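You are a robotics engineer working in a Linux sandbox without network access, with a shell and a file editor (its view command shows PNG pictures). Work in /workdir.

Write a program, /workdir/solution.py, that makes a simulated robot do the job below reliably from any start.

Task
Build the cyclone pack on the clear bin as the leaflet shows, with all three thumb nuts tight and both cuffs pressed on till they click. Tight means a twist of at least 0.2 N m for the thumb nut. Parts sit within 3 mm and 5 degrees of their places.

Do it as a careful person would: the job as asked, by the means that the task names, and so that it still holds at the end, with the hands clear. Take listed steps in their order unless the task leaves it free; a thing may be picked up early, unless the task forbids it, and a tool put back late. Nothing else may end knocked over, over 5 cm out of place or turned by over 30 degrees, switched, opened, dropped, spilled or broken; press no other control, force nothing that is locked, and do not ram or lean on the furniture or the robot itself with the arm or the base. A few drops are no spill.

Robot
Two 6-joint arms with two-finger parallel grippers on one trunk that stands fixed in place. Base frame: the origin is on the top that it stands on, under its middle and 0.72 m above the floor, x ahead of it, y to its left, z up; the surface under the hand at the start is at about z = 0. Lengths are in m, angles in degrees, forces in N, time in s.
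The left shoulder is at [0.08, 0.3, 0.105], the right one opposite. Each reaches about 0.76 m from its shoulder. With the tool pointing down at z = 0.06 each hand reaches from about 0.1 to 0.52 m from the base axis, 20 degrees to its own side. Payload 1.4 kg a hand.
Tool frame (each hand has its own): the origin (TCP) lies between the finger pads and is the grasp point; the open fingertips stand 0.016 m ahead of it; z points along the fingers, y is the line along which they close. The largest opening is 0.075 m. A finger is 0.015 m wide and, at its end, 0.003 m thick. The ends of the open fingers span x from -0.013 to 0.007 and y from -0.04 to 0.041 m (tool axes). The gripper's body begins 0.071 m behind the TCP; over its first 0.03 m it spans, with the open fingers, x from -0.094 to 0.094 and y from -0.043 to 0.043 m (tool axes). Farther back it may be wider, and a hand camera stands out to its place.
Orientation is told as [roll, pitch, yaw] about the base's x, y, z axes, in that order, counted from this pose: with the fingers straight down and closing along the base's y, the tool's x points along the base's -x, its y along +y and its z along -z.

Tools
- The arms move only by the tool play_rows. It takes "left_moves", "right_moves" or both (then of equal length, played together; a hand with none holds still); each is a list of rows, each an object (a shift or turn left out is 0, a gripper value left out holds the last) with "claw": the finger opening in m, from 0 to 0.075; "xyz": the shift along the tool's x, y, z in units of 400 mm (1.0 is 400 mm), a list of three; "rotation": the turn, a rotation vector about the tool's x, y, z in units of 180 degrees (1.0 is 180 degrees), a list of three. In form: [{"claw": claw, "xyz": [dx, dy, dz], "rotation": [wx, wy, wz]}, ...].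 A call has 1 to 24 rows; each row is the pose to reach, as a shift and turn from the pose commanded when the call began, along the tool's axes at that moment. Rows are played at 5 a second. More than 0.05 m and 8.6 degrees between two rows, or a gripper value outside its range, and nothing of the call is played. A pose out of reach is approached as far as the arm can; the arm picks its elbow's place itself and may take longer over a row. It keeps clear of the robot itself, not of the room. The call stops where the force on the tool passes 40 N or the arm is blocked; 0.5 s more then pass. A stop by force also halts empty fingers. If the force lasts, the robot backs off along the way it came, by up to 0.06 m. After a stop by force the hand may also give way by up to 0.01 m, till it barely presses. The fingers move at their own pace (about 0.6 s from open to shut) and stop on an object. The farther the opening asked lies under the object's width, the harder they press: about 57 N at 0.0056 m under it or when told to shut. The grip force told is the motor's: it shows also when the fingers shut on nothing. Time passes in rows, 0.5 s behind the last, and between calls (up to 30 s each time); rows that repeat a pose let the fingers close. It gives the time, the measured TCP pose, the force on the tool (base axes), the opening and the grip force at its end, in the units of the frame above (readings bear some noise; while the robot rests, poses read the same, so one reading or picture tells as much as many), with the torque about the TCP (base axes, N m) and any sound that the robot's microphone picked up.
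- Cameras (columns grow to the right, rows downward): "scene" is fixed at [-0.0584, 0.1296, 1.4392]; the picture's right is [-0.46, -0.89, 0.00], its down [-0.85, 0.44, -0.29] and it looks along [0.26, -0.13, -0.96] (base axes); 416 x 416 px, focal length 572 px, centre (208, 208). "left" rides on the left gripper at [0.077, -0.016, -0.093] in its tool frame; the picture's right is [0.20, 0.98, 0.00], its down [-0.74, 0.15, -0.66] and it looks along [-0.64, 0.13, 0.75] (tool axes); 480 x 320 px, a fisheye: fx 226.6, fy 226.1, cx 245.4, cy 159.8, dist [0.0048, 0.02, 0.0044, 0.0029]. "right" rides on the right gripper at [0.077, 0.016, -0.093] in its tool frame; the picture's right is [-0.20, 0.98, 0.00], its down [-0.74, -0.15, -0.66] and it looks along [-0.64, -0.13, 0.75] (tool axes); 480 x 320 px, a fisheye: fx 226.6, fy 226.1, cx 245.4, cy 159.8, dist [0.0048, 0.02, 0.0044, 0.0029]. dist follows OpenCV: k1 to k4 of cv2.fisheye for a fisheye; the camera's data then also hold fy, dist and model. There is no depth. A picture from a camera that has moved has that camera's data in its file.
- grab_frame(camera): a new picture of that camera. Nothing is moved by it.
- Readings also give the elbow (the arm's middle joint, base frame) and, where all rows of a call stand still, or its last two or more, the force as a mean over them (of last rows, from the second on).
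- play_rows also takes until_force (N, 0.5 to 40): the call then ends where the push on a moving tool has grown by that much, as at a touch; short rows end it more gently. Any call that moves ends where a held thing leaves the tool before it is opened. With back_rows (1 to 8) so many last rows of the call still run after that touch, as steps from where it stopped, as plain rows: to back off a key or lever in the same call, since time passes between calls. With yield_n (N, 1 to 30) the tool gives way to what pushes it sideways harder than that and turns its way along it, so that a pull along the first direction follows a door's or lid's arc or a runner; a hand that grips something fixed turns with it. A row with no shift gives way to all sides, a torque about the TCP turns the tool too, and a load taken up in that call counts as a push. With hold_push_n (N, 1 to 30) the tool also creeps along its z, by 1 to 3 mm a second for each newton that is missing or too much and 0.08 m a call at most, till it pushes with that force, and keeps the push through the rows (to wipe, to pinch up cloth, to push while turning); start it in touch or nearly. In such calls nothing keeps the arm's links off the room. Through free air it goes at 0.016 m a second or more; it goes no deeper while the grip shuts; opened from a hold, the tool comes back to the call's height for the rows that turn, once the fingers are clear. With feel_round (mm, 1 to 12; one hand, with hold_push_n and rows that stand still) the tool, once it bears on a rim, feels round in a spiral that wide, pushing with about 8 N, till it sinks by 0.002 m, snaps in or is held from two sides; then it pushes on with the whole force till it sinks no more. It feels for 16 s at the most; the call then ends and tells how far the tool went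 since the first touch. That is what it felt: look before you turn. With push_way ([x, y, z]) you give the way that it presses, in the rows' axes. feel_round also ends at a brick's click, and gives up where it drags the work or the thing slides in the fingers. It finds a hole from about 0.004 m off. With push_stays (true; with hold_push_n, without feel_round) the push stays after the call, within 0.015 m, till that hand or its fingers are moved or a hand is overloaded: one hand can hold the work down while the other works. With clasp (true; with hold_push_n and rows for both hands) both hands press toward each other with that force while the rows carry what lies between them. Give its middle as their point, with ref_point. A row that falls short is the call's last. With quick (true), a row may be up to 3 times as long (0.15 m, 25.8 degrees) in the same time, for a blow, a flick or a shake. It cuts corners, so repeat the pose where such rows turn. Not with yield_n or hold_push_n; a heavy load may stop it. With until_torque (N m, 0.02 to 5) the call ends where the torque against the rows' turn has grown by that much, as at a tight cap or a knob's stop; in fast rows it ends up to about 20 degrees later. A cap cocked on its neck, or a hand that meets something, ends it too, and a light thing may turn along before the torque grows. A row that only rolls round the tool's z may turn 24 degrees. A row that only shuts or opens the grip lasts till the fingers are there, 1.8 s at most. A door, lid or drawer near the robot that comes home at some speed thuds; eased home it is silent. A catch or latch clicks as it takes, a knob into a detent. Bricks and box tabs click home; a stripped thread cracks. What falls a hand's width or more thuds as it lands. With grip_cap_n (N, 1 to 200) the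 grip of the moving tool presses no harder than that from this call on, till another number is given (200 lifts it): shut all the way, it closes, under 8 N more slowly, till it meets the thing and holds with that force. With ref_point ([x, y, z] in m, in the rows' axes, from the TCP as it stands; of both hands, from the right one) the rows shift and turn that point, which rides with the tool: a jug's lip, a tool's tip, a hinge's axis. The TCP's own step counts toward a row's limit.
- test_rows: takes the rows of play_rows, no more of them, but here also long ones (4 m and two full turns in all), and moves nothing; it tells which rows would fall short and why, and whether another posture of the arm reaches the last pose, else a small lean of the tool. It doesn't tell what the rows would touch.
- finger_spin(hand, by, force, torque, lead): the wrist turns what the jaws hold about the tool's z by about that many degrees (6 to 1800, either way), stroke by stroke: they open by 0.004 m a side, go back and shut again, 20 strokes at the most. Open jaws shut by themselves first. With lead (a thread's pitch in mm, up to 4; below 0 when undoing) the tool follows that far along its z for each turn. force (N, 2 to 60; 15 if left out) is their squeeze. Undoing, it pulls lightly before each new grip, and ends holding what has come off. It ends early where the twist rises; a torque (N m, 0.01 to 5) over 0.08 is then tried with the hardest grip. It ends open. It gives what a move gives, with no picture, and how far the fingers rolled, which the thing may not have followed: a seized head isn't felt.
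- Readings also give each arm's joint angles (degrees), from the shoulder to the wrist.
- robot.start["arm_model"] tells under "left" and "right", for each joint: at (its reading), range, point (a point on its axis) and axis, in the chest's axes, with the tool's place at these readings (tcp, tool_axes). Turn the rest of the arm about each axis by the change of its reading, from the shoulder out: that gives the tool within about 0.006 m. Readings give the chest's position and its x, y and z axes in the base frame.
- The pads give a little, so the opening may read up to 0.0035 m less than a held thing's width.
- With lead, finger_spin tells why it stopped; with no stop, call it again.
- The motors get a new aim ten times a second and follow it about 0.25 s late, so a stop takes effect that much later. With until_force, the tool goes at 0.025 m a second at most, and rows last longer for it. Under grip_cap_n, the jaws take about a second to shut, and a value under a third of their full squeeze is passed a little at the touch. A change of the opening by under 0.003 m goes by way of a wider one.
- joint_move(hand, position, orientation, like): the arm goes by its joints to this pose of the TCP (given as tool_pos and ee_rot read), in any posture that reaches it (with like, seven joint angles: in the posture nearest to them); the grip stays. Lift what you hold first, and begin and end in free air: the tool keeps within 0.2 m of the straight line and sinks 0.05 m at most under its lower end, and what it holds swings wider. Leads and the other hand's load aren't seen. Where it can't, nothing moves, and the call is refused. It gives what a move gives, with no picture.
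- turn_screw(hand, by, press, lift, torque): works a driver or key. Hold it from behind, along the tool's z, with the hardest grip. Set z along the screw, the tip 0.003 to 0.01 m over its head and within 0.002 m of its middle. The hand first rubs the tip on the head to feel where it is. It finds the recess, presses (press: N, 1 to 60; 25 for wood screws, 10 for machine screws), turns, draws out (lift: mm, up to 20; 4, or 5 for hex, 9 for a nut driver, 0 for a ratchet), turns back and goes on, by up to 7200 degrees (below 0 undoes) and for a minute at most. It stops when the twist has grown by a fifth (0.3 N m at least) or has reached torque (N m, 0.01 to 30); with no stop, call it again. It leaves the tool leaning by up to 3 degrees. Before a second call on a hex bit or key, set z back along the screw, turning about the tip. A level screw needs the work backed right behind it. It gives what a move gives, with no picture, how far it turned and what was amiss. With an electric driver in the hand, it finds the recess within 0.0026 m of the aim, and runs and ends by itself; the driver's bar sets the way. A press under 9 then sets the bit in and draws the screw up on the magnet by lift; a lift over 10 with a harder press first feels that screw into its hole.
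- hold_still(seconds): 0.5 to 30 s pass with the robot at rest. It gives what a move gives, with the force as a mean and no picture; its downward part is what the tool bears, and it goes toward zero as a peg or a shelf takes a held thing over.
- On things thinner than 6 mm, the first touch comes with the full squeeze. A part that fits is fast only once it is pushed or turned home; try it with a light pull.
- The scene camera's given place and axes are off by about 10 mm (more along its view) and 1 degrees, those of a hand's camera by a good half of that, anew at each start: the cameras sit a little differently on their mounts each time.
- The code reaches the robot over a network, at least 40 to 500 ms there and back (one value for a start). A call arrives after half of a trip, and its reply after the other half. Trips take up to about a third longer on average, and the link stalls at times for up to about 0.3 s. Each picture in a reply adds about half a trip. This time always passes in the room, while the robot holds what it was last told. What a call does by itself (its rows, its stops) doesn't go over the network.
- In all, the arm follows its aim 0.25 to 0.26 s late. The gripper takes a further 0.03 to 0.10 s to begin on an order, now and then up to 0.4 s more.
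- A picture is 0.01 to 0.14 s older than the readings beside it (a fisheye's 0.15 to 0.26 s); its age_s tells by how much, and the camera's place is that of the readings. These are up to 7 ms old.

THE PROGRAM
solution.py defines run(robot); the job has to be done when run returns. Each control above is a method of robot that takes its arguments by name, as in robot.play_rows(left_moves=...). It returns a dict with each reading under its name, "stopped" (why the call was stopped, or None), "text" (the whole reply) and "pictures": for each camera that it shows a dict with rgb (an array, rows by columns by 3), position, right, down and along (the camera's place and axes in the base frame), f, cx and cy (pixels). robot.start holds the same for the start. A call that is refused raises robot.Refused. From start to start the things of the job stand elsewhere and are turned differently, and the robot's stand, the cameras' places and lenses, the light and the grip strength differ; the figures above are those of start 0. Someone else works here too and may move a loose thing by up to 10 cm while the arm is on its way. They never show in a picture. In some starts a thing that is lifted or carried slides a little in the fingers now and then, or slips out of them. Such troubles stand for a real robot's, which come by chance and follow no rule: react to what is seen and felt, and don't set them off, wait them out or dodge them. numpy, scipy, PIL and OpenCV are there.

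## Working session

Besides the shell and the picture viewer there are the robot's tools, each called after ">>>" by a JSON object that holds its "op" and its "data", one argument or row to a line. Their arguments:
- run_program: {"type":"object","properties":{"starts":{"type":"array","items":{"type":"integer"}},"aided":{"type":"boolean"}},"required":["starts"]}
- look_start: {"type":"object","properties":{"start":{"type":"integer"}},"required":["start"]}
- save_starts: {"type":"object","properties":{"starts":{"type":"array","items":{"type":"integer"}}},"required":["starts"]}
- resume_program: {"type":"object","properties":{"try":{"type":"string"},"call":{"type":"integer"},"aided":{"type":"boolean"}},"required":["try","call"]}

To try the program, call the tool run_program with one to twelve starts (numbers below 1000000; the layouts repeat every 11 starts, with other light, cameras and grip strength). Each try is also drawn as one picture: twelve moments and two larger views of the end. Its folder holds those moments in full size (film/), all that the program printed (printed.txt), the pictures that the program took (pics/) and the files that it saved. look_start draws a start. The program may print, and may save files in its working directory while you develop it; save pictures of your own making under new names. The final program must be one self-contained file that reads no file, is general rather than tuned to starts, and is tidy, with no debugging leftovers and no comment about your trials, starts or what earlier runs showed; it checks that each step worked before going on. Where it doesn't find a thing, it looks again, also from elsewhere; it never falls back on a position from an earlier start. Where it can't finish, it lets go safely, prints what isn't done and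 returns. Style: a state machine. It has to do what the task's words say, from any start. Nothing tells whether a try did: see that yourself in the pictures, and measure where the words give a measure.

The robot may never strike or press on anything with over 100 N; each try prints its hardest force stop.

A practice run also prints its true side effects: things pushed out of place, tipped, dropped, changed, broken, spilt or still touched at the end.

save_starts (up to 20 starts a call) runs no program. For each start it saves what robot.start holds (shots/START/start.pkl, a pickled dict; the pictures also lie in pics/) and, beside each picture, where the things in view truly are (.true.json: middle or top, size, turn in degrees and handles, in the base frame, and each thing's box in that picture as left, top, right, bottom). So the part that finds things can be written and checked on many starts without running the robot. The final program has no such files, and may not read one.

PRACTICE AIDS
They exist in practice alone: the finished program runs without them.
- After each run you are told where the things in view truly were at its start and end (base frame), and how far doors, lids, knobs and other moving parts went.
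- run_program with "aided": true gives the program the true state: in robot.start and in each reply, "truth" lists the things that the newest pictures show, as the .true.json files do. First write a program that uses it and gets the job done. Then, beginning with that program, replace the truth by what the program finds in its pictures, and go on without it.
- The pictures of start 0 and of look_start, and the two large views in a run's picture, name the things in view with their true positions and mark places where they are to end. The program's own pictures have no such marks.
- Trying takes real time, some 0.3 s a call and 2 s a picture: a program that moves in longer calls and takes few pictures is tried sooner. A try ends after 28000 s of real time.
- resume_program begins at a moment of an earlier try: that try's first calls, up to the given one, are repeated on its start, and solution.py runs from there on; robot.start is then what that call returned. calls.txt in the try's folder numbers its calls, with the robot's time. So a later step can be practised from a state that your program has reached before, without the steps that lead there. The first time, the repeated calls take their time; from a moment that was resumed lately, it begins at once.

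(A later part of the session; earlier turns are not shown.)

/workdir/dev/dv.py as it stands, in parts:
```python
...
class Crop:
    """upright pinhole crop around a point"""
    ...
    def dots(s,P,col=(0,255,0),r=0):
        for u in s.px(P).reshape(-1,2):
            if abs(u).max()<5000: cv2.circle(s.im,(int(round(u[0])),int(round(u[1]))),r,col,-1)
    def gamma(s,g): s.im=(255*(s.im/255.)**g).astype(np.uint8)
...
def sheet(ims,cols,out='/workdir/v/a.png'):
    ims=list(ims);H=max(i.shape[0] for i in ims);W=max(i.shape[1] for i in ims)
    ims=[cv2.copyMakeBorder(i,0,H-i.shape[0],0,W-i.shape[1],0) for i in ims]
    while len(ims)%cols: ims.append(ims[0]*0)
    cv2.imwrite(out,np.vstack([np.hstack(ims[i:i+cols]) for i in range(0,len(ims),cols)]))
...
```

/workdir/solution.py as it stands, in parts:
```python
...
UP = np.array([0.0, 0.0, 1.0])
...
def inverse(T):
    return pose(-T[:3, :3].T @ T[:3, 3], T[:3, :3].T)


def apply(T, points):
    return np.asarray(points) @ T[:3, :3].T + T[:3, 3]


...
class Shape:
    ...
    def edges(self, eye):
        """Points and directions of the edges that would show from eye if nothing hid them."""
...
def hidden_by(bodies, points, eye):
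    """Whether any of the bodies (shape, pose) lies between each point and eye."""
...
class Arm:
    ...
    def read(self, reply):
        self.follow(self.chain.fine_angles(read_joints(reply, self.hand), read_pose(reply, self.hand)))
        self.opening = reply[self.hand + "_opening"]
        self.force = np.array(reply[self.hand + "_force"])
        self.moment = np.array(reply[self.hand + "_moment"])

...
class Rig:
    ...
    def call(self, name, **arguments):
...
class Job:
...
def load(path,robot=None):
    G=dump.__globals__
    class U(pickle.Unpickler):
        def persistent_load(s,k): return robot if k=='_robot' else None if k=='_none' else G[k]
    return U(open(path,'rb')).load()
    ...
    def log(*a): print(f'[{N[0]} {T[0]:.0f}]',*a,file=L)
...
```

```bash
cd /workdir; awk '/Done: purple filter lid/{f=1} f{print}' runs/021_start0/log.txt | grep -v "genexpr\|  step \|== carry\|== pick\|== insert\|== release\|tick_off\| grip " | cut -c1-190 | awk '/sweep/{n++; if(n%4!=1 && !/sweep.*M.*(0\.[2-9])/) next} {print}'
```

```text
[632 1026] PRINT Done: purple filter lid.
[632 1026] == choose thumb nut cpu 138
[636 1041]    approach True 88 left tilt 20 cost 0.38 room [56.  9.] aside [0. 0. 0.] at [368.2 243.1   0. ]
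[637 1041]    fit pick/fit nut q 0.6 53 [0.9 0.  0.1 0.  0.  0. ]
[640 1045]    settle True [-0.6  0.1 -0.6 -0.1  0.1 -0. ]
[643 1049]    fit check_held nut q 0.49 31 [ 0.   0.4  0.6  0.  -1.   0. ]
[647 1054]    fit check_held nut q 0.48 31 [-0.1  0.  -0.3  0.  -0.4  0. ]
[647 1054]    fit pack_shift carrier q 0.45 719 [-0.1  0.4  1.  -0.  -0.  -0. ]
[649 1057]    settle True [ 0.2  0.5  0.1 -0.1 -0.1  0.1]
[654 1064]    lowered [ 0.8 -1.1  6.  -1.4 -1.8 -0.2] F[ 2.2 -2.   3.5] M[ 0.19  0.09 -0.01] o0.0245
[657 1066]    fit pack_shift carrier q 0.46 720 [-0.   0.6  1.   0.   0.  -0.1]
[657 1066]    fit release nut q 0.44 53 [-0.1 -0.1  1.2  0.5 -0.3 -0. ]
[657 1066] == screw thumb nut cpu 146
[660 1073]    fit pack_shift carrier q 0.35 575 [-0.2  0.5  0.7 -0.1  0.  -0.1]
[665 1086]    sweep 20 -100 [ 0.1  0.2  1.1 -0.6 -1.   0.3] F[ 0.7 -1.3  2.2] M[ 0.   -0.08  0.08] o0.0229
[683 1138]    sweep 20 -100 [-0.4 -1.8 -0.5 -0.4 -0.1  0.5] F[-1.3  0.8 -0.2] M[-0.11 -0.06  0.02] o0.0245
[700 1185]    sweep 20 -100 [-0.5 -1.9  0.9 -0.5 -0.1 -0.1] F[-1.6  0.7  0.1] M[-0.1  -0.05  0.04] o0.0237
[704 1197]    sweep 20 -100 [-0.1 -0.8  1.2 -0.1 -0.1  0.1] F[-2.3  2.3  0.3] M[-0.23 -0.13  0.09] o0.0225
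[708 1209]    sweep 20 -100 [-0.8 -1.4  0.6 -0.5 -0.2  0.8] F[ 0.6 -0.4  0.4] M[0.19 0.54 0.05] o0.0243
[713 1221]    sweep 20 -100 [-0.2 -0.8 -0.4 -0.1 -0.3  0.4] F[-1.   0.9  0.2] M[0.   0.22 0.01] o0.024
[717 1233]    sweep 20 -100 [-0.5 -1.3  0.5 -0.4 -0.3  0.5] F[-2.   1.1  0.5] M[-0.07 -0.12  0.05] o0.0227
[731 1270]    sweep 20 -100 [-0.8 -1.7  1.  -0.2 -0.4  0.6] F[ 2.2 -1.9  0.4] M[0.14 0.41 0.01] o0.023
[735 1281]    sweep 20 -100 [-0.6 -1.2  0.8 -0.1 -0.3  0.7] F[ 2.8 -1.7  1.1] M[0.09 0.37 0.07] o0.0242
[739 1293]    sweep 20 -100 [-0.8 -2.   0.4 -0.4 -0.2  0.6] F[-4.4  1.9  0.2] M[-0.22  0.05  0.17] o0.024
[743 1303]    text: ['stopped in row 6 (left hand): the torque grew by the amount asked; the commanded pose is now the measured one']
[743 1303]    sweep 20 -100 [-4.5 -3.4  1.2 -0.6  0.2 85.2] F[-0.4 -0.2  0.4] M[ 0.08 -0.22 -0.12] o0.0229
[745 1306] == tighten thumb nut cpu 151
[749 1309]    fit pack_shift carrier q 0.35 584 [-0.3  0.5  0.8 -0.1  0.  -0.1]
[749 1309]    fit tighten nut q 0.57 53 [0.2 0.1 0.5 0.  0.  0. ]
[751 1313]    settle True [-0.6  0.4 -0.8 -0.   0.1 -0.1]
[753 1316]    sweep 20 17 [-0.2 -0.6 -0.7 -0.2  0.2  2.2] F[-0.2  0.2 -0.5] M[-0.28 -0.08  0.29] o0.024
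[754 1317]    sweep 17 14 [-0.6 -1.  -0.6 -0.1  0.3  2.6] F[ 0.1 -1.6  0.9] M[-0.35 -0.14  0.36] o0.024
[755 1318]    sweep 14 11 [-1.  -1.3 -0.7 -0.3  0.1  2.5] F[-1.1 -0.4 -0.4] M[ 0.11 -0.12  0.29] o0.024
[756 1320]    sweep 11 8 [-0.7 -1.  -0.8 -0.2  0.1  2.9] F[ 0.5 -2.   2. ] M[0.08 0.   0.43] o0.024
[757 1321]    sweep 8 5 [-0.5 -0.7 -0.9 -0.2  0.2  2.7] F[ 0.2 -1.2  1.7] M[-0.27 -0.07  0.43] o0.024
[758 1322]    sweep 5 2 [-0.3 -0.8 -0.9 -0.1  0.3  3. ] F[-0.7 -1.8  1.1] M[ 0.07 -0.07  0.46] o0.024
[760 1325] PRINT The nut took a twist of 0.46 N m.
[760 1325] PRINT Done: thumb nut.
[760 1325] == choose thumb nut cpu 152
[762 1335]    approach True 3 left tilt 46 cost 1.91 room [10.4  8.1] aside [0. 0. 0.] at [334.8  90.1   0. ]
[763 1335]    fit pick/fit nut q 0.34 53 [-0.2 -0.5  0.2  0.   0.   0. ]
[769 1344]    settle True [-0.5 -0.3 -1.1 -0.2  0.1 -0. ]
[772 1348]    fit check_held nut q 0.38 31 [-0.2  0.1  0.3  0.1 -0.7 -0. ]
[777 1357]    fit check_held nut q 0.17 31 [-0.   0.  -0.2 -0.   1.1  0. ]
[777 1357]    fit pack_shift carrier q 0.12 155 [-0.3  0.3  0.1 -0.1 -0.  -0. ]
[782 1364]    settle False [-0.4  0.6 -2.9  0.2  0.3  0. ]
[786 1369]    lowered [ 0.4  1.   6.1 -0.1 -1.3 -1. ] F[ 0.4 -0.6 -0.4] M[ 0.01  0.   -0.01] o0.0228
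[789 1372]    fit pack_shift carrier q 0.14 154 [-0.1  0.6  0.2 -0.1 -0.  -0. ]
[789 1372]    fit release nut q 0.0 0 [0. 0. 0. 0. 0. 0.]
[789 1372] == screw thumb nut cpu 159
[794 1383]    fit pack_shift carrier q 0.34 391 [ 0.1  0.6  1.2 -0.  -0.1 -0. ]
[798 1389]    settle False [-1.8  1.8  0.6  0.1 -0.   0.2]
[807 1413]    sweep 90 -15 [ 0.9 -1.2 -0.2  0.2 -1.1  0.9] F[-0.9 -1.6 -0.2] M[-0.32  0.05  0.04] o0.0242
[818 1440]    sweep 90 -15 [-0.4  0.   0.5  0.2 -0.7  0.4] F[2.3 1.1 1. ] M[ 0.07 -0.13  0.06] o0.0226
[829 1465]    sweep 90 -15 [ 0.7 -0.9 -1.1 -0.1 -0.7  0.9] F[-1.5 -1.7 -2.2] M[-0.28  0.07  0.04] o0.024
[839 1489]    sweep 90 -15 [ 0.6 -0.8 -0.2  0.1 -1.1  1. ] F[-0.2 -2.4  0.3] M[-0.26  0.05  0.07] o0.0237
[844 1501]    sweep 90 -15 [ 0.6 -0.7 -0.2  0.  -0.6  1.3] F[-0.8 -2.   0. ] M[-0.21  0.02  0.05] o0.0243
[855 1523]    settle False [ 0.6 -0.4 -3.4 -0.3  0.5  0.1]
[862 1540]    sweep 90 -15 [ 0.8 -0.7 -0.9  0.1 -0.5  0.8] F[-0.9 -1.4 -0.4] M[-0.28  0.04  0.04] o0.0243
[868 1554]    sweep 90 -15 [-0.9  0.2 -0.3  0.1 -0.4  1.3] F[-1.8 -4.9  0.2] M[-0.26  0.21  0.06] o0.0228
[878 1579]    sweep 90 -15 [ 0.8 -0.7 -1.1 -0.1 -0.8  1. ] F[-0.7 -1.4  1.4] M[-0.23  0.02  0.07] o0.0241
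[883 1591]    sweep 90 -15 [-0.1 -0.3 -0.7  0.2 -0.5  0.9] F[0.2 0.7 0.8] M[-0.06 -0.01  0.07] o0.0228
[888 1603]    sweep 90 -15 [-0.1 -0.2 -0.8  0.1 -0.7  1.2] F[ 0.  -2.1 -0.6] M[-0.15  0.2   0.06] o0.0237
[893 1616]    sweep 90 -15 [ 0.4 -0.5 -0.5  0.  -0.7  0.8] F[-4.3 -4.5  0.4] M[-0.14 -0.29  0.08] o0.0241
[899 1629]    sweep 90 -15 [-0.5 -0.4 -1.6  0.2 -0.2  1.1] F[-1.7 -1.8 -0.8] M[-0.2  -0.09  0.06] o0.0229
[904 1641]    sweep 90 -15 [-0.  -0.3 -0.9  0.3 -0.6  0.7] F[-4.5 -5.   1.4] M[-0.08 -0.22  0.04] o0.0237
[909 1656]    text: ['stopped in row 16 (right hand): the torque grew by the amount asked; the commanded pose is now the measured one']
[909 1656]    sweep 90 -15 [ 0.1 -0.8 -0.7 -0.1 -0.6  2.7] F[2.  2.  2.3] M[ 0.24 -0.06 -0.01] o0.0242
[911 1658] == tighten thumb nut cpu 165
[915 1665]    fit pack_shift carrier q 0.35 340 [-0.8  1.4  0.9 -0.1 -0.2 -0. ]
[915 1665]    fit tighten nut q 0.51 53 [-0.2 -0.1 -0.2  0.   0.   0. ]
[918 1670]    settle True [ 0.7 -1.1 -0.9 -0.1 -0.2 -0.3]
[920 1673]    sweep 90 87 [-0.1 -1.5 -1.  -0.2 -0.   1.6] F[1.5 0.4 2.3] M[-0.12 -0.2   0.17] o0.0236
[921 1674]    sweep 87 84 [-0.5 -1.  -0.7 -0.1 -0.1  2.2] F[5.8 0.9 2.3] M[ 0.22 -0.05  0.48] o0.0236
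[923 1677] PRINT The nut took a twist of 0.48 N m.
[923 1677] PRINT Done: thumb nut.
[923 1677] == choose thumb nut cpu 165
[927 1688]    approach True 6 left tilt 46 cost 2.73 room [6.9 4.1] aside [0. 0. 0.] at [529.8  -6.2   0. ]
[928 1688]    fit pick/fit nut q 0.38 53 [-0.2 -0.8  0.2  0.   0.   0. ]
[928 1688] PRINT Setback: the thumb nut is not where it was.
[928 1688] == search thumb nut cpu 168
[948 1721]    stock 6 missing []
[948 1721] == choose thumb nut cpu 175
[952 1735]    approach True 2 left tilt 46 cost 2.85 room [6.1 4.1] aside [0. 0. 0.] at [531.2  -4.4  -2.3]
[953 1735]    fit pick/fit nut q 0.25 53 [ 0.2 -5.7  0.3  0.   0.   0. ]
[953 1735] PRINT Setback: the thumb nut is not where it was.
[953 1735] == search thumb nut cpu 177
[973 1768]    stock 6 missing []
[973 1768] == choose thumb nut cpu 185
[977 1781]    approach True 2 left tilt 46 cost 2.84 room [6.2 4.1] aside [0. 0. 0.] at [531.3  -4.6  -2. ]
[978 1781]    fit pick/fit nut q 0.25 53 [ 0.6 -4.8  0.2  0.   0.   0. ]
[978 1781] PRINT Setback: the thumb nut is not where it was.
[978 1781] == search thumb nut cpu 187
[998 1812]    stock 6 missing []
[998 1812] == choose thumb nut cpu 192
[1002 1824]    approach True 2 left tilt 46 cost 2.88 room [5.9 4.1] aside [0. 0. 0.] at [531.5  -4.6  -2.3]
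[1003 1824]    fit pick/fit nut q 0.28 53 [ 0.4 -5.1  0.1  0.   0.   0. ]
[1003 1824] PRINT Setback: the thumb nut has shifted.
[1003 1824] == choose thumb nut cpu 194
[1005 1828]    approach True 2 left tilt 46 cost 2.88 room [5.9 4.1] aside [0. 0. 0.] at [531.9  -9.7  -2.1]
[1006 1828]    fit pick/fit nut q 0.25 53 [ 0.7 -1.2  0.2  0.   0.   0. ]
[1006 1828] PRINT Setback: the thumb nut is not where it was.
[1006 1828] == search thumb nut cpu 195
[1026 1858]    stock 6 missing []
[1026 1858] == choose thumb nut cpu 200
[1030 1872]    approach True 2 left tilt 46 cost 2.85 room [6.1 4.1] aside [0. 0. 0.] at [531.3  -4.6  -2.1]
[1031 1872]    fit pick/fit nut q 0.24 53 [ 0.  -4.6  0.2  0.   0.   0. ]
[1031 1872] PRINT Setback: the thumb nut is not where it was.
[1031 1872] == search thumb nut cpu 202
[1051 1904]    stock 6 missing []
[1051 1904] == choose thumb nut cpu 210
[1055 1918]    approach True 2 left tilt 46 cost 2.83 room [6.2 4.1] aside [0. 0. 0.] at [531.2  -4.7  -2. ]
[1056 1918]    fit pick/fit nut q 0.24 53 [ 0.4 -4.5  0.3  0.   0.   0. ]
[1056 1918] PRINT Setback: the thumb nut is not where it was.
[1056 1918] == search thumb nut cpu 212
[1076 1950]    stock 6 missing []
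[1076 1950] == choose thumb nut cpu 219
[1080 1964]    approach True 2 left tilt 46 cost 3.04 room [5.1 4.1] aside [0. 0. 0.] at [531.3  -4.5  -1.7]
[1081 1964]    fit pick/fit nut q 0.3 53 [-0.6 -4.7  0.3  0.   0.   0. ]
[1081 1964] PRINT Setback: the thumb nut has shifted.
[1081 1964] == choose thumb nut cpu 221
[1083 1968]    approach True 2 left tilt 46 cost 2.81 room [6.4 4.1] aside [0. 0. 0.] at [530.7  -9.2  -1.4]
[1084 1968]    fit pick/fit nut q 0.25 53 [ 1.2 -1.   0.2  0.   0.   0. ]
[1090 1977]    settle False [ 0.2 -0.4 -1.4 -0.  -0.3  0. ]
[1093 1981]    fit check_held nut q 0.33 31 [ 0.1 -0.   1.1 -0.  -0.5  0. ]
[1097 1988]    fit check_held nut q 0.43 30 [ 0.2  0.   0.6  0.   1.9 -0. ]
[1097 1988]    fit pack_shift carrier q 0.39 598 [-0.7  0.6  1.5 -0.1  0.  -0.2]
[1099 1992]    settle True [-0.  -0.1  0.1 -0.1  0.1  0.1]
[1103 1997]    lowered [ 6.3 -7.   9.8 -2.3 -1.6  0.2] F[ 0.6 -2.5  0.9] M[ 0.02  0.05 -0.02] o0.0246
[1103 1997] PRINT The thumb nut sticks 10 mm above its seat.
[1105 1998]    fit check_held nut q 0.5 28 [ 0.2 -0.   1.7  0.   0.5  0. ]
[1105 1998]    fit pack_shift carrier q 0.39 583 [ 0.3  1.1  1.2 -0.1  0.  -0.2]
[1110 2005]    settle False [ 0.4  0.3 -0.2 -0.1 -0.1  0. ]
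[1114 2010]    lowered [ 4.1 -6.  11.6 -2.1 -1.3 -0.2] F[ 1.  -3.1  2. ] M[0.06 0.02 0.08] o0.0246
[1114 2010] PRINT The thumb nut sticks 12 mm above its seat.
[1116 2011]    fit check_held nut q 0.47 30 [-0.1 -0.  -1.6  0.1 -0.5  0. ]
[1116 2011]    fit pack_shift carrier q 0.38 584 [-0.2  0.8  1.2 -0.1  0.  -0.2]
[1120 2017]    settle True [ 0.4  0.2 -0.2  0.1  0.   0.1]
[1125 2023]    lowered [ 5.2 -6.3 10.  -2.7 -1.2 -0.2] F[-2.8  2.1 -1.4] M[-0.03 -0.01  0.01] o0.0246
[1125 2023] PRINT The thumb nut sticks 10 mm above its seat.
[1127 2024]    fit check_held nut q 0.47 30 [-0.  -0.  -0.2  0.   0.2  0. ]
[1127 2024]    fit pack_shift carrier q 0.41 564 [-0.3  0.7  1.3 -0.1 -0.  -0.2]
[1130 2029]    settle True [ 0.2 -0.1  1.3  0.1 -0.2  0. ]
[1134 2034]    lowered [ 2.1 -0.7  8.7 -1.  -0.9  0.1] F[-1.7  1.2  0.4] M[0.04 0.02 0.01] o0.0246
[1134 2034] PRINT The thumb nut sticks 9 mm above its seat.
[1136 2035]    fit check_held nut q 0.53 30 [-0.1  0.   0.1  0.  -0.1  0. ]
[1136 2035]    fit pack_shift carrier q 0.37 593 [ 0.5  1.2  1.2 -0.1 -0.  -0.1]
[1141 2042]    settle False [-0.   0.8 -0.7  0.1  0.1 -0. ]
[1144 2046]    text: ['stops so far: 1, the hardest at 40 N', 'stopped in row 3 (left hand): the force on the tool passed its limit at 40 N (the readings are from after the stop); the comman
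[1145 2047]    text: ['stops so far: 1, the hardest at 40 N']
[1145 2047]    lowered [ 2.5 -6.  10.  -2.3 -1.4 -0.3] F[ 0.5 -0.2  0.5] M[0.02 0.02 0.01] o0.0246
[1145 2047] PRINT The thumb nut sticks 10 mm above its seat.
[1146 2048]    text: ['stops so far: 1, the hardest at 40 N']
[1147 2048]    fit check_held nut q 0.48 30 [ 0.   0.   0.8  0.  -0.1 -0. ]
[1147 2048]    fit pack_shift carrier q 0.38 604 [ 0.3  1.1  1.1 -0.1  0.  -0.1]
[1148 2050]    text: ['stops so far: 1, the hardest at 40 N']
[1149 2051]    text: ['stops so far: 1, the hardest at 40 N']
[1149 2051]    settle True [ 0.  -0.4  0.2  0.1  0.2 -0.1]
[1150 2052]    text: ['stops so far: 1, the hardest at 40 N']
[1151 2054]    text: ['stops so far: 1, the hardest at 40 N']
[1152 2055]    text: ['stops so far: 1, the hardest at 40 N']
[1153 2056]    text: ['stops so far: 1, the hardest at 40 N']
[1154 2058]    text: ['stops so far: 1, the hardest at 40 N']
[1154 2058]    lowered [ 1.6 -3.9  7.9 -1.7 -1.3 -0.1] F[ 0.9 -0.4 -2.1] M[0.09 0.05 0.  ] o0.0246
[1154 2058] PRINT The thumb nut sticks 8 mm above its seat.
[1155 2059]    text: ['stops so far: 1, the hardest at 40 N']
[1156 2059]    fit check_held nut q 0.41 31 [ 0.3 -0.  -1.2 -0.   1.9  0. ]
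[1156 2059]    fit pack_shift carrier q 0.37 605 [-0.1  0.9  1.3 -0.1  0.   0. ]
[1157 2061]    text: ['stops so far: 1, the hardest at 40 N']
[1158 2062]    text: ['stops so far: 1, the hardest at 40 N']
[1159 2064]    text: ['stops so far: 1, the hardest at 40 N']
[1160 2065]    text: ['stops so far: 1, the hardest at 40 N']
[1161 2066]    text: ['stops so far: 1, the hardest at 40 N']
[1161 2066]    settle False [ 0.1  0.7  0.3 -0.  -0.2  0.2]
[1162 2067]    text: ['stops so far: 1, the hardest at 40 N']
[1163 2069]    text: ['stops so far: 1, the hardest at 40 N']
[1164 2070]    text: ['stops so far: 1, the hardest at 40 N']
[1165 2071]    text: ['stops so far: 2, the hardest at 40 N', 'stopped in row 3 (left hand): the force on the tool passed its limit at 40 N (the readings are from after the stop); the comman
[1166 2072]    text: ['stops so far: 2, the hardest at 40 N']
[1166 2072]    lowered [ 4.2 -6.7  9.6 -2.8 -1.3 -0.7] F[ 0.5 -0.5  1.2] M[ 0.05 -0.01  0.04] o0.0246
[1166 2072] PRINT The thumb nut sticks 10 mm above its seat.
[1167 2073]    text: ['stops so far: 2, the hardest at 40 N']
[1168 2073]    fit check_held nut q 0.55 28 [ 0.   0.   0.1  0.  -0.6  0. ]
[1168 2073]    fit pack_shift carrier q 0.38 630 [-0.3  0.8  1.2 -0.1  0.  -0.1]
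[1169 2075]    text: ['stops so far: 2, the hardest at 40 N']
[1170 2076]    text: ['stops so far: 2, the hardest at 40 N']
[1170 2076]    settle True [-0.2 -0.1 -0.1  0.2 -0.1  0.2]
[1171 2078]    text: ['stops so far: 2, the hardest at 40 N']
[1172 2079]    text: ['stops so far: 2, the hardest at 40 N']
[1173 2080]    text: ['stops so far: 2, the hardest at 40 N']
[1174 2081]    text: ['stops so far: 2, the hardest at 40 N']
[1175 2083]    text: ['stops so far: 2, the hardest at 40 N']
[1175 2083]    lowered [ 0.8 -4.   9.2 -2.2 -1.6 -0.2] F[ 1.6 -2.2  2.7] M[ 0.05  0.05 -0.02] o0.0246
[1175 2083] PRINT The thumb nut sticks 9 mm above its seat.
[1176 2084]    text: ['stops so far: 2, the hardest at 40 N']
[1177 2084]    fit check_held nut q 0.52 28 [ 0.   0.   0.1  0.  -0.1  0. ]
[1177 2084]    fit pack_shift carrier q 0.38 642 [-0.1  0.8  1.2 -0.1  0.  -0.1]
[1178 2086]    text: ['stops so far: 2, the hardest at 40 N']
[1179 2087]    text: ['stops so far: 2, the hardest at 40 N']
[1180 2088]    text: ['stops so far: 2, the hardest at 40 N']
[1181 2090]    text: ['stops so far: 2, the hardest at 40 N']
[1182 2091]    text: ['stops so far: 2, the hardest at 40 N']
[1182 2091]    settle True [ 0.3 -0.3 -0.3 -0.   0.  -0.1]
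[1183 2092]    text: ['stops so far: 2, the hardest at 40 N']
[1184 2094]    text: ['stops so far: 2, the hardest at 40 N']
[1185 2095]    text: ['stops so far: 2, the hardest at 40 N']
[1186 2096]    text: ['stops so far: 2, the hardest at 40 N']
[1187 2097]    text: ['stops so far: 2, the hardest at 40 N']
[1188 2099]    text: ['stops so far: 2, the hardest at 40 N']
[1188 2099]    lowered [ 3.9 -5.6  6.8 -2.4 -2.2  0.4] F[ 0.2  0.7 -1. ] M[0.04 0.   0.02] o0.0246
[1189 2100]    text: ['stops so far: 2, the hardest at 40 N']
[1190 2102]    text: ['stops so far: 2, the hardest at 40 N']
[1191 2102]    fit pack_shift carrier q 0.37 544 [-0.6  0.6  1.4 -0.   0.  -0.2]
[1191 2102]    fit release nut q 0.49 49 [-0.6  0.   1.2  0.7  0.1 -0. ]
[1191 2102] == screw thumb nut cpu 230
[1192 2106]    text: ['stops so far: 2, the hardest at 40 N']
[1194 2110]    text: ['stops so far: 2, the hardest at 40 N']
[1196 2116]    text: ['stops so far: 2, the hardest at 40 N']
[1197 2116]    fit pack_shift carrier q 0.37 709 [ 0.2  0.4  1.1 -0.2 -0.1 -0.1]
[1198 2118]    text: ['stops so far: 2, the hardest at 40 N']
[1199 2119]    text: ['stops so far: 2, the hardest at 40 N']
[1200 2120]    text: ['stops so far: 2, the hardest at 40 N']
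[1201 2122]    text: ['stops so far: 2, the hardest at 40 N']
[1202 2128]    text: ['stops so far: 2, the hardest at 40 N']
[1203 2130]    text: ['stops so far: 2, the hardest at 40 N']
[1203 2130]    sweep 105 -20 [ 0.1  0.   0.1  0.3 -1.5  0.8] F[ 0.7 -1.1  1.4] M[-0.08  0.02  0.05] o0.0226
[1204 2131]    text: ['stops so far: 2, the hardest at 40 N']
[1205 2136]    text: ['stops so far: 2, the hardest at 40 N']
[1206 2137]    text: ['stops so far: 2, the hardest at 40 N']
[1207 2138]    text: ['stops so far: 2, the hardest at 40 N']
[1208 2144]    text: ['stops so far: 2, the hardest at 40 N']
[1209 2146]    text: ['stops so far: 2, the hardest at 40 N']
[1210 2148]    text: ['stops so far: 2, the hardest at 40 N']
[1211 2152]    text: ['stops so far: 2, the hardest at 40 N']
[1212 2153]    text: ['stops so far: 2, the hardest at 40 N']
[1213 2155]    text: ['stops so far: 2, the hardest at 40 N']
[1214 2156]    text: ['stops so far: 2, the hardest at 40 N']
[1215 2160]    text: ['stops so far: 2, the hardest at 40 N']
[1216 2162]    text: ['stops so far: 2, the hardest at 40 N']
[1217 2166]    text: ['stops so far: 2, the hardest at 40 N']
[1218 2167]    text: ['stops so far: 2, the hardest at 40 N']
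[1219 2169]    text: ['stops so far: 2, the hardest at 40 N']
[1220 2170]    text: ['stops so far: 2, the hardest at 40 N']
[1221 2174]    text: ['stops so far: 2, the hardest at 40 N']
[1222 2176]    text: ['stops so far: 2, the hardest at 40 N']
[1223 2180]    text: ['stops so far: 2, the hardest at 40 N']
[1224 2181]    text: ['stops so far: 2, the hardest at 40 N']
[1225 2183]    text: ['stops so far: 2, the hardest at 40 N']
[1226 2184]    text: ['stops so far: 2, the hardest at 40 N']
[1227 2188]    text: ['stops so far: 2, the hardest at 40 N']
[1227 2188]    sweep 105 -20 [-0.7  0.1 -0.4  0.1 -0.4  0.7] F[2.5 1.3 1.5] M[-0.04  0.04  0.09] o0.0229
[1228 2190]    text: ['stops so far: 2, the hardest at 40 N']
[1229 2194]    text: ['stops so far: 2, the hardest at 40 N']
[1230 2195]    text: ['stops so far: 2, the hardest at 40 N']
[1231 2197]    text: ['stops so far: 2, the hardest at 40 N']
[1232 2198]    text: ['stops so far: 2, the hardest at 40 N']
[1233 2199]    text: ['stops so far: 2, the hardest at 40 N']
[1234 2204]    text: ['stops so far: 2, the hardest at 40 N']
[1235 2205]    text: ['stops so far: 2, the hardest at 40 N']
[1236 2210]    text: ['stops so far: 2, the hardest at 40 N']
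[1237 2211]    text: ['stops so far: 2, the hardest at 40 N']
[1238 2212]    text: ['stops so far: 2, the hardest at 40 N']
[1239 2213]    text: ['stops so far: 2, the hardest at 40 N']
[1240 2218]    text: ['stops so far: 2, the hardest at 40 N']
[1241 2219]    text: ['stops so far: 2, the hardest at 40 N']
[1242 2224]    text: ['stops so far: 2, the hardest at 40 N']
[1243 2225]    text: ['stops so far: 2, the hardest at 40 N']
[1244 2226]    text: ['stops so far: 2, the hardest at 40 N']
[1245 2227]    text: ['stops so far: 2, the hardest at 40 N']
[1246 2229]    text: ['stops so far: 2, the hardest at 40 N']
[1247 2233]    text: ['stops so far: 2, the hardest at 40 N']
[1247 2233]    sweep 105 -20 [-0.3  0.1 -0.4  0.2 -0.7  0.7] F[-0.4  0.  -0.8] M[-0.2   0.05  0.01] o0.0243
[1248 2234]    text: ['stops so far: 2, the hardest at 40 N']
[1249 2239]    text: ['stops so far: 2, the hardest at 40 N']
[1250 2240]    text: ['stops so far: 2, the hardest at 40 N']
[1251 2241]    text: ['stops so far: 2, the hardest at 40 N']
[1252 2243]    text: ['stops so far: 2, the hardest at 40 N']
[1253 2247]    text: ['stops so far: 2, the hardest at 40 N']
[1253 2247]    sweep 105 -20 [-0.5  0.  -0.7  0.4 -0.5  0.9] F[-0.3 -1.1 -0.4] M[-0.06 -0.01  0.03] o0.0231
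[1254 2248]    text: ['stops so far: 2, the hardest at 40 N']
[1255 2253]    text: ['stops so far: 2, the hardest at 40 N']
[1256 2254]    text: ['stops so far: 2, the hardest at 40 N']
[1257 2255]    text: ['stops so far: 2, the hardest at 40 N']
[1258 2257]    text: ['stops so far: 2, the hardest at 40 N']
[1259 2261]    text: ['stops so far: 2, the hardest at 40 N']
[1260 2262]    text: ['stops so far: 2, the hardest at 40 N']
[1261 2267]    text: ['stops so far: 2, the hardest at 40 N']
[1262 2268]    text: ['stops so far: 2, the hardest at 40 N']
[1263 2269]    text: ['stops so far: 2, the hardest at 40 N']
[1264 2271]    text: ['stops so far: 2, the hardest at 40 N']
[1265 2275]    text: ['stops so far: 2, the hardest at 40 N']
[1265 2275]    sweep 105 -20 [-0.5 -0.  -0.3  0.1 -0.3  0.9] F[ 0.7  1.  -0.1] M[-0.22  0.19  0.01] o0.0238
[1266 2276]    text: ['stops so far: 2, the hardest at 40 N']
[1267 2281]    text: ['stops so far: 2, the hardest at 40 N']
[1268 2282]    text: ['stops so far: 2, the hardest at 40 N']
[1269 2283]    text: ['stops so far: 2, the hardest at 40 N']
[1270 2285]    text: ['stops so far: 2, the hardest at 40 N']
[1271 2289]    text: ['stops so far: 2, the hardest at 40 N']
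[1271 2289]    sweep 105 -20 [-0.2  0.   0.   0.  -0.9  0.9] F[ 0.4 -0.4  1.3] M[-0.21  0.15  0.04] o0.0242
[1272 2291]    text: ['stops so far: 2, the hardest at 40 N']
[1273 2295]    text: ['stops so far: 2, the hardest at 40 N']
[1274 2296]    text: ['stops so far: 2, the hardest at 40 N']
[1275 2297]    text: ['stops so far: 2, the hardest at 40 N']
[1276 2299]    text: ['stops so far: 2, the hardest at 40 N']
[1277 2303]    text: ['stops so far: 2, the hardest at 40 N']
[1277 2303]    sweep 105 -20 [ 0.  -0.1 -0.1  0.2 -0.6  0.7] F[-2.4 -4.5  0. ] M[ 0.33 -0.1   0.02] o0.0236
[1278 2305]    text: ['stops so far: 2, the hardest at 40 N']
[1279 2309]    text: ['stops so far: 2, the hardest at 40 N']
[1280 2310]    text: ['stops so far: 2, the hardest at 40 N']
[1281 2311]    text: ['stops so far: 2, the hardest at 40 N']
[1282 2313]    text: ['stops so far: 2, the hardest at 40 N']
[1283 2317]    text: ['stops so far: 2, the hardest at 40 N']
[1283 2317]    sweep 105 -20 [ 0.4 -0.3  0.1  0.1 -0.6  0.4] F[-2.2 -4.  -0.8] M[ 0.11 -0.22  0.06] o0.0226
[1284 2318]    text: ['stops so far: 2, the hardest at 40 N']
[1285 2323]    text: ['stops so far: 2, the hardest at 40 N']
[1286 2324]    text: ['stops so far: 2, the hardest at 40 N']
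[1287 2326]    text: ['stops so far: 2, the hardest at 40 N']
[1288 2327]    text: ['stops so far: 2, the hardest at 40 N']
[1289 2331]    text: ['stops so far: 2, the hardest at 40 N']
[1290 2333]    text: ['stops so far: 2, the hardest at 40 N']
[1291 2337]    text: ['stops so far: 2, the hardest at 40 N']
[1292 2338]    text: ['stops so far: 2, the hardest at 40 N']
[1293 2340]    text: ['stops so far: 2, the hardest at 40 N']
[1294 2341]    text: ['stops so far: 2, the hardest at 40 N']
[1295 2342]    text: ['stops so far: 2, the hardest at 40 N']
[1296 2347]    text: ['stops so far: 2, the hardest at 40 N']
[1296 2347]    sweep 105 -20 [-0.  -0.2 -1.1  0.  -0.5  0.8] F[ 0.2 -0.7  0.5] M[-0.38  0.19  0.04] o0.0243
[1297 2348]    text: ['stops so far: 2, the hardest at 40 N']
[1298 2352]    text: ['stops so far: 2, the hardest at 40 N']
[1299 2353]    text: ['stops so far: 2, the hardest at 40 N']
[1300 2355]    text: ['stops so far: 2, the hardest at 40 N']
[1301 2356]    text: ['stops so far: 2, the hardest at 40 N']
[1302 2360]    text: ['stops so far: 2, the hardest at 40 N']
[1302 2360]    sweep 105 -20 [-0.8  0.1  0.1  0.3 -0.5  0.5] F[-0.2 -1.8  0. ] M[ 0.22 -0.16  0.05] o0.0244
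[1303 2362]    text: ['stops so far: 2, the hardest at 40 N']
[1304 2366]    text: ['stops so far: 2, the hardest at 40 N']
[1305 2368]    text: ['stops so far: 2, the hardest at 40 N']
[1306 2369]    text: ['stops so far: 2, the hardest at 40 N']
[1307 2370]    text: ['stops so far: 2, the hardest at 40 N']
[1308 2375]    text: ['stops so far: 2, the hardest at 40 N', 'stopped in row 12 (right hand): the torque grew by the amount asked; the commanded pose is now the measured one']
[1309 2376]    text: ['stops so far: 2, the hardest at 40 N']
[1310 2378]    text: ['stops so far: 2, the hardest at 40 N']
[1310 2378] == tighten thumb nut cpu 237
[1311 2379]    text: ['stops so far: 2, the hardest at 40 N']
[1313 2382]    text: ['stops so far: 2, the hardest at 40 N']
[1314 2382]    fit pack_shift carrier q 0.38 690 [ 0.5 -0.2  1.2 -0.2 -0.1 -0.2]
[1314 2382]    fit tighten nut q 0.44 53 [-0.1 -0.1 -0.6  0.   0.   0. ]
[1315 2385]    text: ['stops so far: 2, the hardest at 40 N']
[1315 2385]    settle True [ 0.8 -1.2  0.2 -0.4  0.2 -0.1]
[1316 2386]    text: ['stops so far: 2, the hardest at 40 N']
[1317 2388]    text: ['stops so far: 2, the hardest at 40 N']
[1317 2388]    sweep 105 102 [ 0.1 -1.4 -0.2 -0.4  0.3  2. ] F[ 0.2 -0.6  1.5] M[ 0.07 -0.13  0.36] o0.024
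[1318 2389]    text: ['stops so far: 2, the hardest at 40 N']
[1318 2389]    sweep 102 99 [ 0.1 -1.5 -0.2 -0.3  0.1  2.3] F[2.7 0.  2.3] M[ 0.14 -0.08  0.37] o0.024
[1319 2390]    text: ['stops so far: 2, the hardest at 40 N']
[1319 2390]    sweep 99 96 [-0.  -1.5 -0.3 -0.3  0.1  2.4] F[ 1.7 -0.1  1.8] M[0.04 0.04 0.39] o0.024
[1320 2392]    text: ['stops so far: 2, the hardest at 40 N']
[1320 2392]    sweep 96 93 [ 0.1 -1.5 -0.2 -0.5  0.   2.6] F[3.3 0.9 1.7] M[0.04 0.29 0.46] o0.024
[1321 2393]    text: ['stops so far: 2, the hardest at 40 N']
[1322 2394]    text: ['stops so far: 2, the hardest at 40 N']
[1322 2394] PRINT The nut took a twist of 0.46 N m.
[1322 2394] PRINT Done: thumb nut.
[1322 2394] == choose yellow outlet cuff cpu 238
[1323 2394]    test: right hand would fall short: row 21 (row 21: the arm would meet the robot's body; short by 0.012 m and 280.0 degrees; another posture of the arm reaches the last pose)
[1324 2394]    test: right hand would fall short: row 21 (row 21: the arm would meet the robot's body; short by 0.01 m and 281.0 degrees; another posture of the arm reaches the last pose)
[1326 2402]    text: ['stops so far: 2, the hardest at 40 N']
[1327 2404]    text: ['stops so far: 2, the hardest at 40 N']
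[1327 2404]    approach True 3 right tilt 26 cost 4.12 room [19.1  8. ] aside [0. 0. 0.] at [ 182.9 -301.2    0. ]
[1328 2404]    fit pick/fit yellow q 0.47 86 [0.8 1.5 0.4 0.  0.  0. ]
[1329 2406]    text: ['stops so far: 2, the hardest at 40 N']
[1330 2407]    text: ['stops so far: 2, the hardest at 40 N']
[1330 2407]    settle True [-0.3 -0.2  0.9  0.1  0.3 -0.1]
[1331 2409]    text: ['stops so far: 2, the hardest at 40 N']
[1332 2411]    text: ['stops so far: 2, the hardest at 40 N']
[1333 2411]    fit check_held yellow q 0.5 64 [ 0.4  0.6 -0.4 -0.1  0.1 -0. ]
[1335 2418]    text: ['stops so far: 2, the hardest at 40 N']
[1336 2419]    text: ['stops so far: 2, the hardest at 40 N']
[1337 2420]    text: ['stops so far: 2, the hardest at 40 N']
[1338 2420]    fit check_held yellow q 0.49 56 [-0.2 -1.1  0.3  0.  -0.5 -0. ]
[1338 2420]    fit pack_shift nut q 0.39 299 [-0.2 -0.4  0.9  0.  -0.  -0.3]
[1339 2422]    text: ['stops so far: 2, the hardest at 40 N']
[1340 2424]    text: ['stops so far: 2, the hardest at 40 N']
[1340 2424]    settle True [ 0.1  0.2  1.5  0.2 -0.2  0.2]
[1341 2425]    text: ['stops so far: 2, the hardest at 40 N']
[1342 2426]    text: ['stops so far: 2, the hardest at 40 N']
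[1343 2427]    text: ['heard: snap', 'stops so far: 2, the hardest at 40 N']
[1344 2428]    text: ['stops so far: 2, the hardest at 40 N']
[1345 2430]    text: ['stops so far: 2, the hardest at 40 N']
[1346 2431]    text: ['stops so far: 2, the hardest at 40 N']
[1346 2431]    lowered [ 0.1 -0.4  0.2  1.  -1.5  0.1] F[-1.5 -0.9 -1.1] M[-0.25  0.07 -0.02] o0.0305
[1346 2431] == click yellow outlet cuff cpu 241
[1347 2432]    text: ['stops so far: 2, the hardest at 40 N']
[1347 2432]    press 0 [ 0.1 -0.4  0.4  1.  -1.5  0.1] F[0.2 0.4 1.2] M[-0.16  0.03  0.02] o0.0305
[1348 2434]    text: ['stops so far: 2, the hardest at 40 N']
[1349 2435]    text: ['stops so far: 2, the hardest at 40 N']
[1350 2435]    fit pack_shift nut q 0.4 284 [-0.2 -0.2  0.7 -0.  -0.1 -0.2]
[1350 2435]    fit release yellow q 0.5 85 [ 0.2  0.6  0.1 -0.1 -0.1 -0. ]
[1350 2435] PRINT Done: yellow outlet cuff.
[1350 2435] == choose  cpu 242
[1350 2435] == finish  cpu 242
[1352 2444]    text: ['stops so far: 2, the hardest at 40 N']
[1352 2444] PRINT The cyclone pack is built.
```

```bash
cd /workdir; ls -l --time-style=full-iso runs/021_start0 | awk '{print $5,$7,$9}' | sort -k2 | cut -c1-70 | awk 'NR%3==1'; ls runs/021_start0/pics | wc -l; ls -l --time-style=full-iso solution.py; du -sh runs/021_start0; df -h /workdir | tail -1; sed -n 1,12p runs/021_start0/calls.txt | cut -c1-150; nproc; free -m | head -2
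```

```text
  
108696 16:49:37.732898082 solution.py
942654 16:54:58.572451257 state148.pkl
942938 16:56:53.921366644 state219.pkl
942589 16:58:45.896460785 state289.pkl
942520 17:02:14.368282901 state373.pkl
942446 17:05:13.120477014 state477.pkl
942392 17:09:32.520487886 state561.pkl
942358 17:14:08.468499452 state657.pkl
942823 17:31:30.332543119 state923.pkl
943020 17:32:43.888546202 state953.pkl
943152 17:34:25.059541389 state998.pkl
943152 17:35:20.244674847 state1026.pkl
943020 17:36:31.277410541 state1056.pkl
942814 17:40:25.604565553 state1191.pkl
942790 17:48:39.311729472 state1350.pkl
86955248 17:48:49.848586687 log.pkl
382
-rw-r--r-- 1 agent agent 108696 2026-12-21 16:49:11.551878661 +0000 solution.py
163M	runs/021_start0
/dev/vda        252G  2.5G   79G   4% /
1 0.3 s grab_frame
2 1.2 s joint_move
3 4.1 s play_rows
4 4.5 s grab_frame
5 5.4 s joint_move
6 8.2 s play_rows
7 10.5 s play_rows
8 10.9 s grab_frame
9 12.8 s play_rows
10 13.2 s grab_frame
11 17.5 s play_rows
12 17.9 s grab_frame
2
               total        used        free      shared  buff/cache   available
Mem:            3987         328        3658          13         221        3658
```

```bash
cd /workdir; cat dev/dv.py; grep -n "\[11[0-4][0-9] " runs/021_start0/log.txt | grep "step" | head -24 | cut -c1-120
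```

```text
import os,glob,pickle,sys
os.environ['OPENBLAS_NUM_THREADS']='1'
for f in sorted(glob.glob('/workdir/src/*.py')): exec(compile(open(f).read(),f,'exec'),globals())
np.set_printoptions(suppress=True,linewidth=200)
def oldviews(path,chains=None):
    log=pickle.load(open(path,'rb'));st=log[0][2]
    chains=chains or {h:Chain(st['arm_model'][h],np.array(st['chest position'])) for h in HANDS}
    V=[];last=st;dr={h:np.zeros(6) for h in HANDS}
    for k,c,r in log:
        if k!='pic':
            for h in HANDS:
                d=read_joints(r,h)-read_joints(last,h); dr[h]=np.where(abs(d)>0.004,np.sign(d),dr[h])
            last=r;continue
        if c!='scene': V.append(View(r['pictures'][c],c,chains[c],read_joints(last,c),dr[c],last[c+'_opening']))
    return st,chains,V
def oldmasks(V):
    masks={}
    for h in HANDS:
        g=np.array([cv2.cvtColor(v.rgb,cv2.COLOR_RGB2GRAY) for v in V if v.hand==h])
        masks[h]=cv2.erode((np.percentile(g,85,axis=0)>95).astype(np.uint8),np.ones((9,9),np.uint8))
    return masks
class Crop:
    """upright pinhole crop around a point"""
    def __init__(s,v,c,half,n=400):
        s.v=v;s.c=np.array(c,float);e=v.T[:3,3];s.D=norm(s.c-e);z=(s.c-e)/s.D;x=np.cross(z,UP);x/=norm(x);y=np.cross(z,x)
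        s.R=np.c_[x,y,z];s.n=n;s.k=n/2/half
        g=(np.arange(n)-n/2+0.5)/s.k;P=s.c+g[None,:,None]*x+g[:,None,None]*y
        uv=v.project(P).astype(np.float32);s.im=cv2.remap(v.rgb[:,:,::-1],uv[...,0],uv[...,1],cv2.INTER_CUBIC)
        s.el=np.degrees(np.arcsin(-z[2]))
    def px(s,P):
        X=(np.asarray(P)-s.v.T[:3,3])@s.R;return X[...,:2]/X[...,2:]*s.D*s.k+s.n/2-0.5
    def dots(s,P,col=(0,255,0),r=0):
        for u in s.px(P).reshape(-1,2):
            if abs(u).max()<5000: cv2.circle(s.im,(int(round(u[0])),int(round(u[1]))),r,col,-1)
    def gamma(s,g): s.im=(255*(s.im/255.)**g).astype(np.uint8)
    def text(s,t): cv2.putText(s.im,t,(3,14),0,0.45,(0,255,255),1)
def sheet(ims,cols,out='/workdir/v/a.png'):
    ims=list(ims);H=max(i.shape[0] for i in ims);W=max(i.shape[1] for i in ims)
    ims=[cv2.copyMakeBorder(i,0,H-i.shape[0],0,W-i.shape[1],0) for i in ims]
    while len(ims)%cols: ims.append(ims[0]*0)
    cv2.imwrite(out,np.vstack([np.hstack(ims[i:i+cols]) for i in range(0,len(ims),cols)]))
exec(open('/workdir/dev/t_common.py').read())
def survey(n,run='020'):
    arms,V,TR=load(f'/workdir/runs/{run}_start{n}/log.pkl');W=[]
    for a in arms.values(): a.chain.errors=Chain.ERROR_MEAN.copy()
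    for v in V: v.recalibrate()
    for t in TR:
        K=[k for k in KN.values() if k.name==t['name']]
        if K:
            T=pose([*t['centre'][:2],0],yaw_turn(t['yaw']+90));T=T@pose([-0.0111*(K[0].period==120),0,0])
            if not any(w.kind is K[0] and norm(w.T[:3,3]-T[:3,3])<0.004 for w in W): W.append(Thing(K[0],T))
    return arms,V,W
774:[1100 1993]      step [ 0.1 -0.5  9.9 -0.3 -0.1  0.1] [ 1.  -0.9  0.3]
775:[1101 1994]      step [ 2.5 -2.5  8.5 -0.9 -0.7  0.2] [ 0.3 -1.5  0.6]
776:[1102 1995]      step [ 5.2 -5.9  9.3 -1.8 -1.4  0.3] [-0.4 -2.3  3.8]
786:[1111 2006]      step [ 0.7 -0.  10.9 -0.3 -0.2  0. ] [-1.6  1.2 -1.9]
787:[1112 2007]      step [ 1.1 -0.6 10.7 -0.9 -0.7  0. ] [ 0.6 -0.8  2.4]
788:[1113 2008]      step [ 1.7 -2.2 10.1 -1.3 -1.  -0. ] [ 0.  -0.3  2.2]
798:[1121 2018]      step [ 1.2  0.9 11.7  0.3  0.2  0.1] [ 0.8 -1.6  0.7]
799:[1122 2019]      step [ 2.2 -0.5  9.1 -0.2 -0.1  0.1] [ 0.8 -0.1  1.3]
800:[1123 2020]      step [ 3.5 -5.8  9.3 -1.6 -0.7 -0.2] [-0.2 -0.8  4.2]
801:[1124 2022]      step [ 3.6 -6.2  9.2 -2.3 -1.2 -0.2] [ 0.4 -0.8  4. ]
811:[1131 2030]      step [-1.   2.7 10.   0.3  0.   0. ] [ 0.7 -0.1  1. ]
812:[1132 2031]      step [ 0.2  1.   8.7 -0.3 -0.4  0. ] [ 0.4 -0.9  3.1]
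813:[1133 2033]      step [ 1.4 -0.6  8.6 -0.9 -0.8  0. ] [0.7 0.3 4.2]
823:[1142 2043]      step [-1.2  0.9  9.7  0.   0.  -0. ] [ 0.4 -1.5  1.1]
824:[1143 2045]      step [-0.2 -0.5  8.7 -0.6 -0.4 -0. ] [-0.5 -0.9  2.5]
826:[1144 2046]      step [ 2.6 -6.2 10.3 -2.3 -1.4 -0.3] [-1.5  3.  -0.2]
```

```bash
cd /workdir; for d in runs/020_start*; do echo $d $(stat -c %y $d/solution.py | cut -c12-19) $(stat -c %y $d/log.pkl | cut -c12-19) $(tail -1 $d/calls.txt); done; cat > dev/sv.py <<'E'
# usage: sv.py run call [call...] : shows the logged views with the thing's model
exec(open('/workdir/dev/dv.py').read())
L=load(f'/workdir/runs/{sys.argv[1]}/log.pkl');ims=[]
for c in map(int,sys.argv[2:]):
    n,state,v,th,held=min(L,key=lambda l:abs(l[0]-c))
    im=cv2.resize(v.rgb[:,:,::-1],None,fx=1.25,fy=1.25,interpolation=cv2.INTER_CUBIC);cv2.putText(im,f'{n} {state}',(3,14),0,0.5,(0,255,255),1);ims.append(im)
    if th is not None:
        T=th.T if held is None else v.tool@held
        C=Crop(v,apply(T,UP*th.kind.height/2),max(th.kind.radius*1.3,th.kind.height*0.7,0.03));C.gamma(0.7)
        p,_=th.kind.shape.edges(apply(inverse(T),v.T[:3,3]));p=apply(T,p);C.dots(p[~hidden_by([(th.kind.shape,T)],p,v.T[:3,3])],r=1);ims.append(C.im)
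    else: ims.append(im*0)
rows=[np.hstack(ims[i:i+2]) for i in range(0,len(ims),2)]
sheet(rows,2 if len(rows)>3 else 1)
E
python3 dev/sv.py 021_start0 928 953 1097
```

```text
runs/020_start0 15:36:02 15:38:25 82 136.0 s play_rows
runs/020_start1 15:37:40 15:39:55 82 143.6 s play_rows
runs/020_start10 15:36:08 15:38:30 82 145.4 s play_rows
runs/020_start2 15:36:58 15:39:24 82 163.6 s play_rows
runs/020_start3 15:36:54 15:39:09 82 129.9 s play_rows
runs/020_start4 15:36:00 15:38:25 82 139.8 s play_rows
runs/020_start5 15:36:04 15:38:21 82 130.9 s play_rows
runs/020_start6 15:37:03 15:39:33 82 171.6 s play_rows
runs/020_start7 15:37:33 15:39:48 82 139.2 s play_rows
runs/020_start8 15:37:02 15:39:25 82 156.3 s play_rows
runs/020_start9 15:37:30 15:39:45 82 130.0 s play_rows
```

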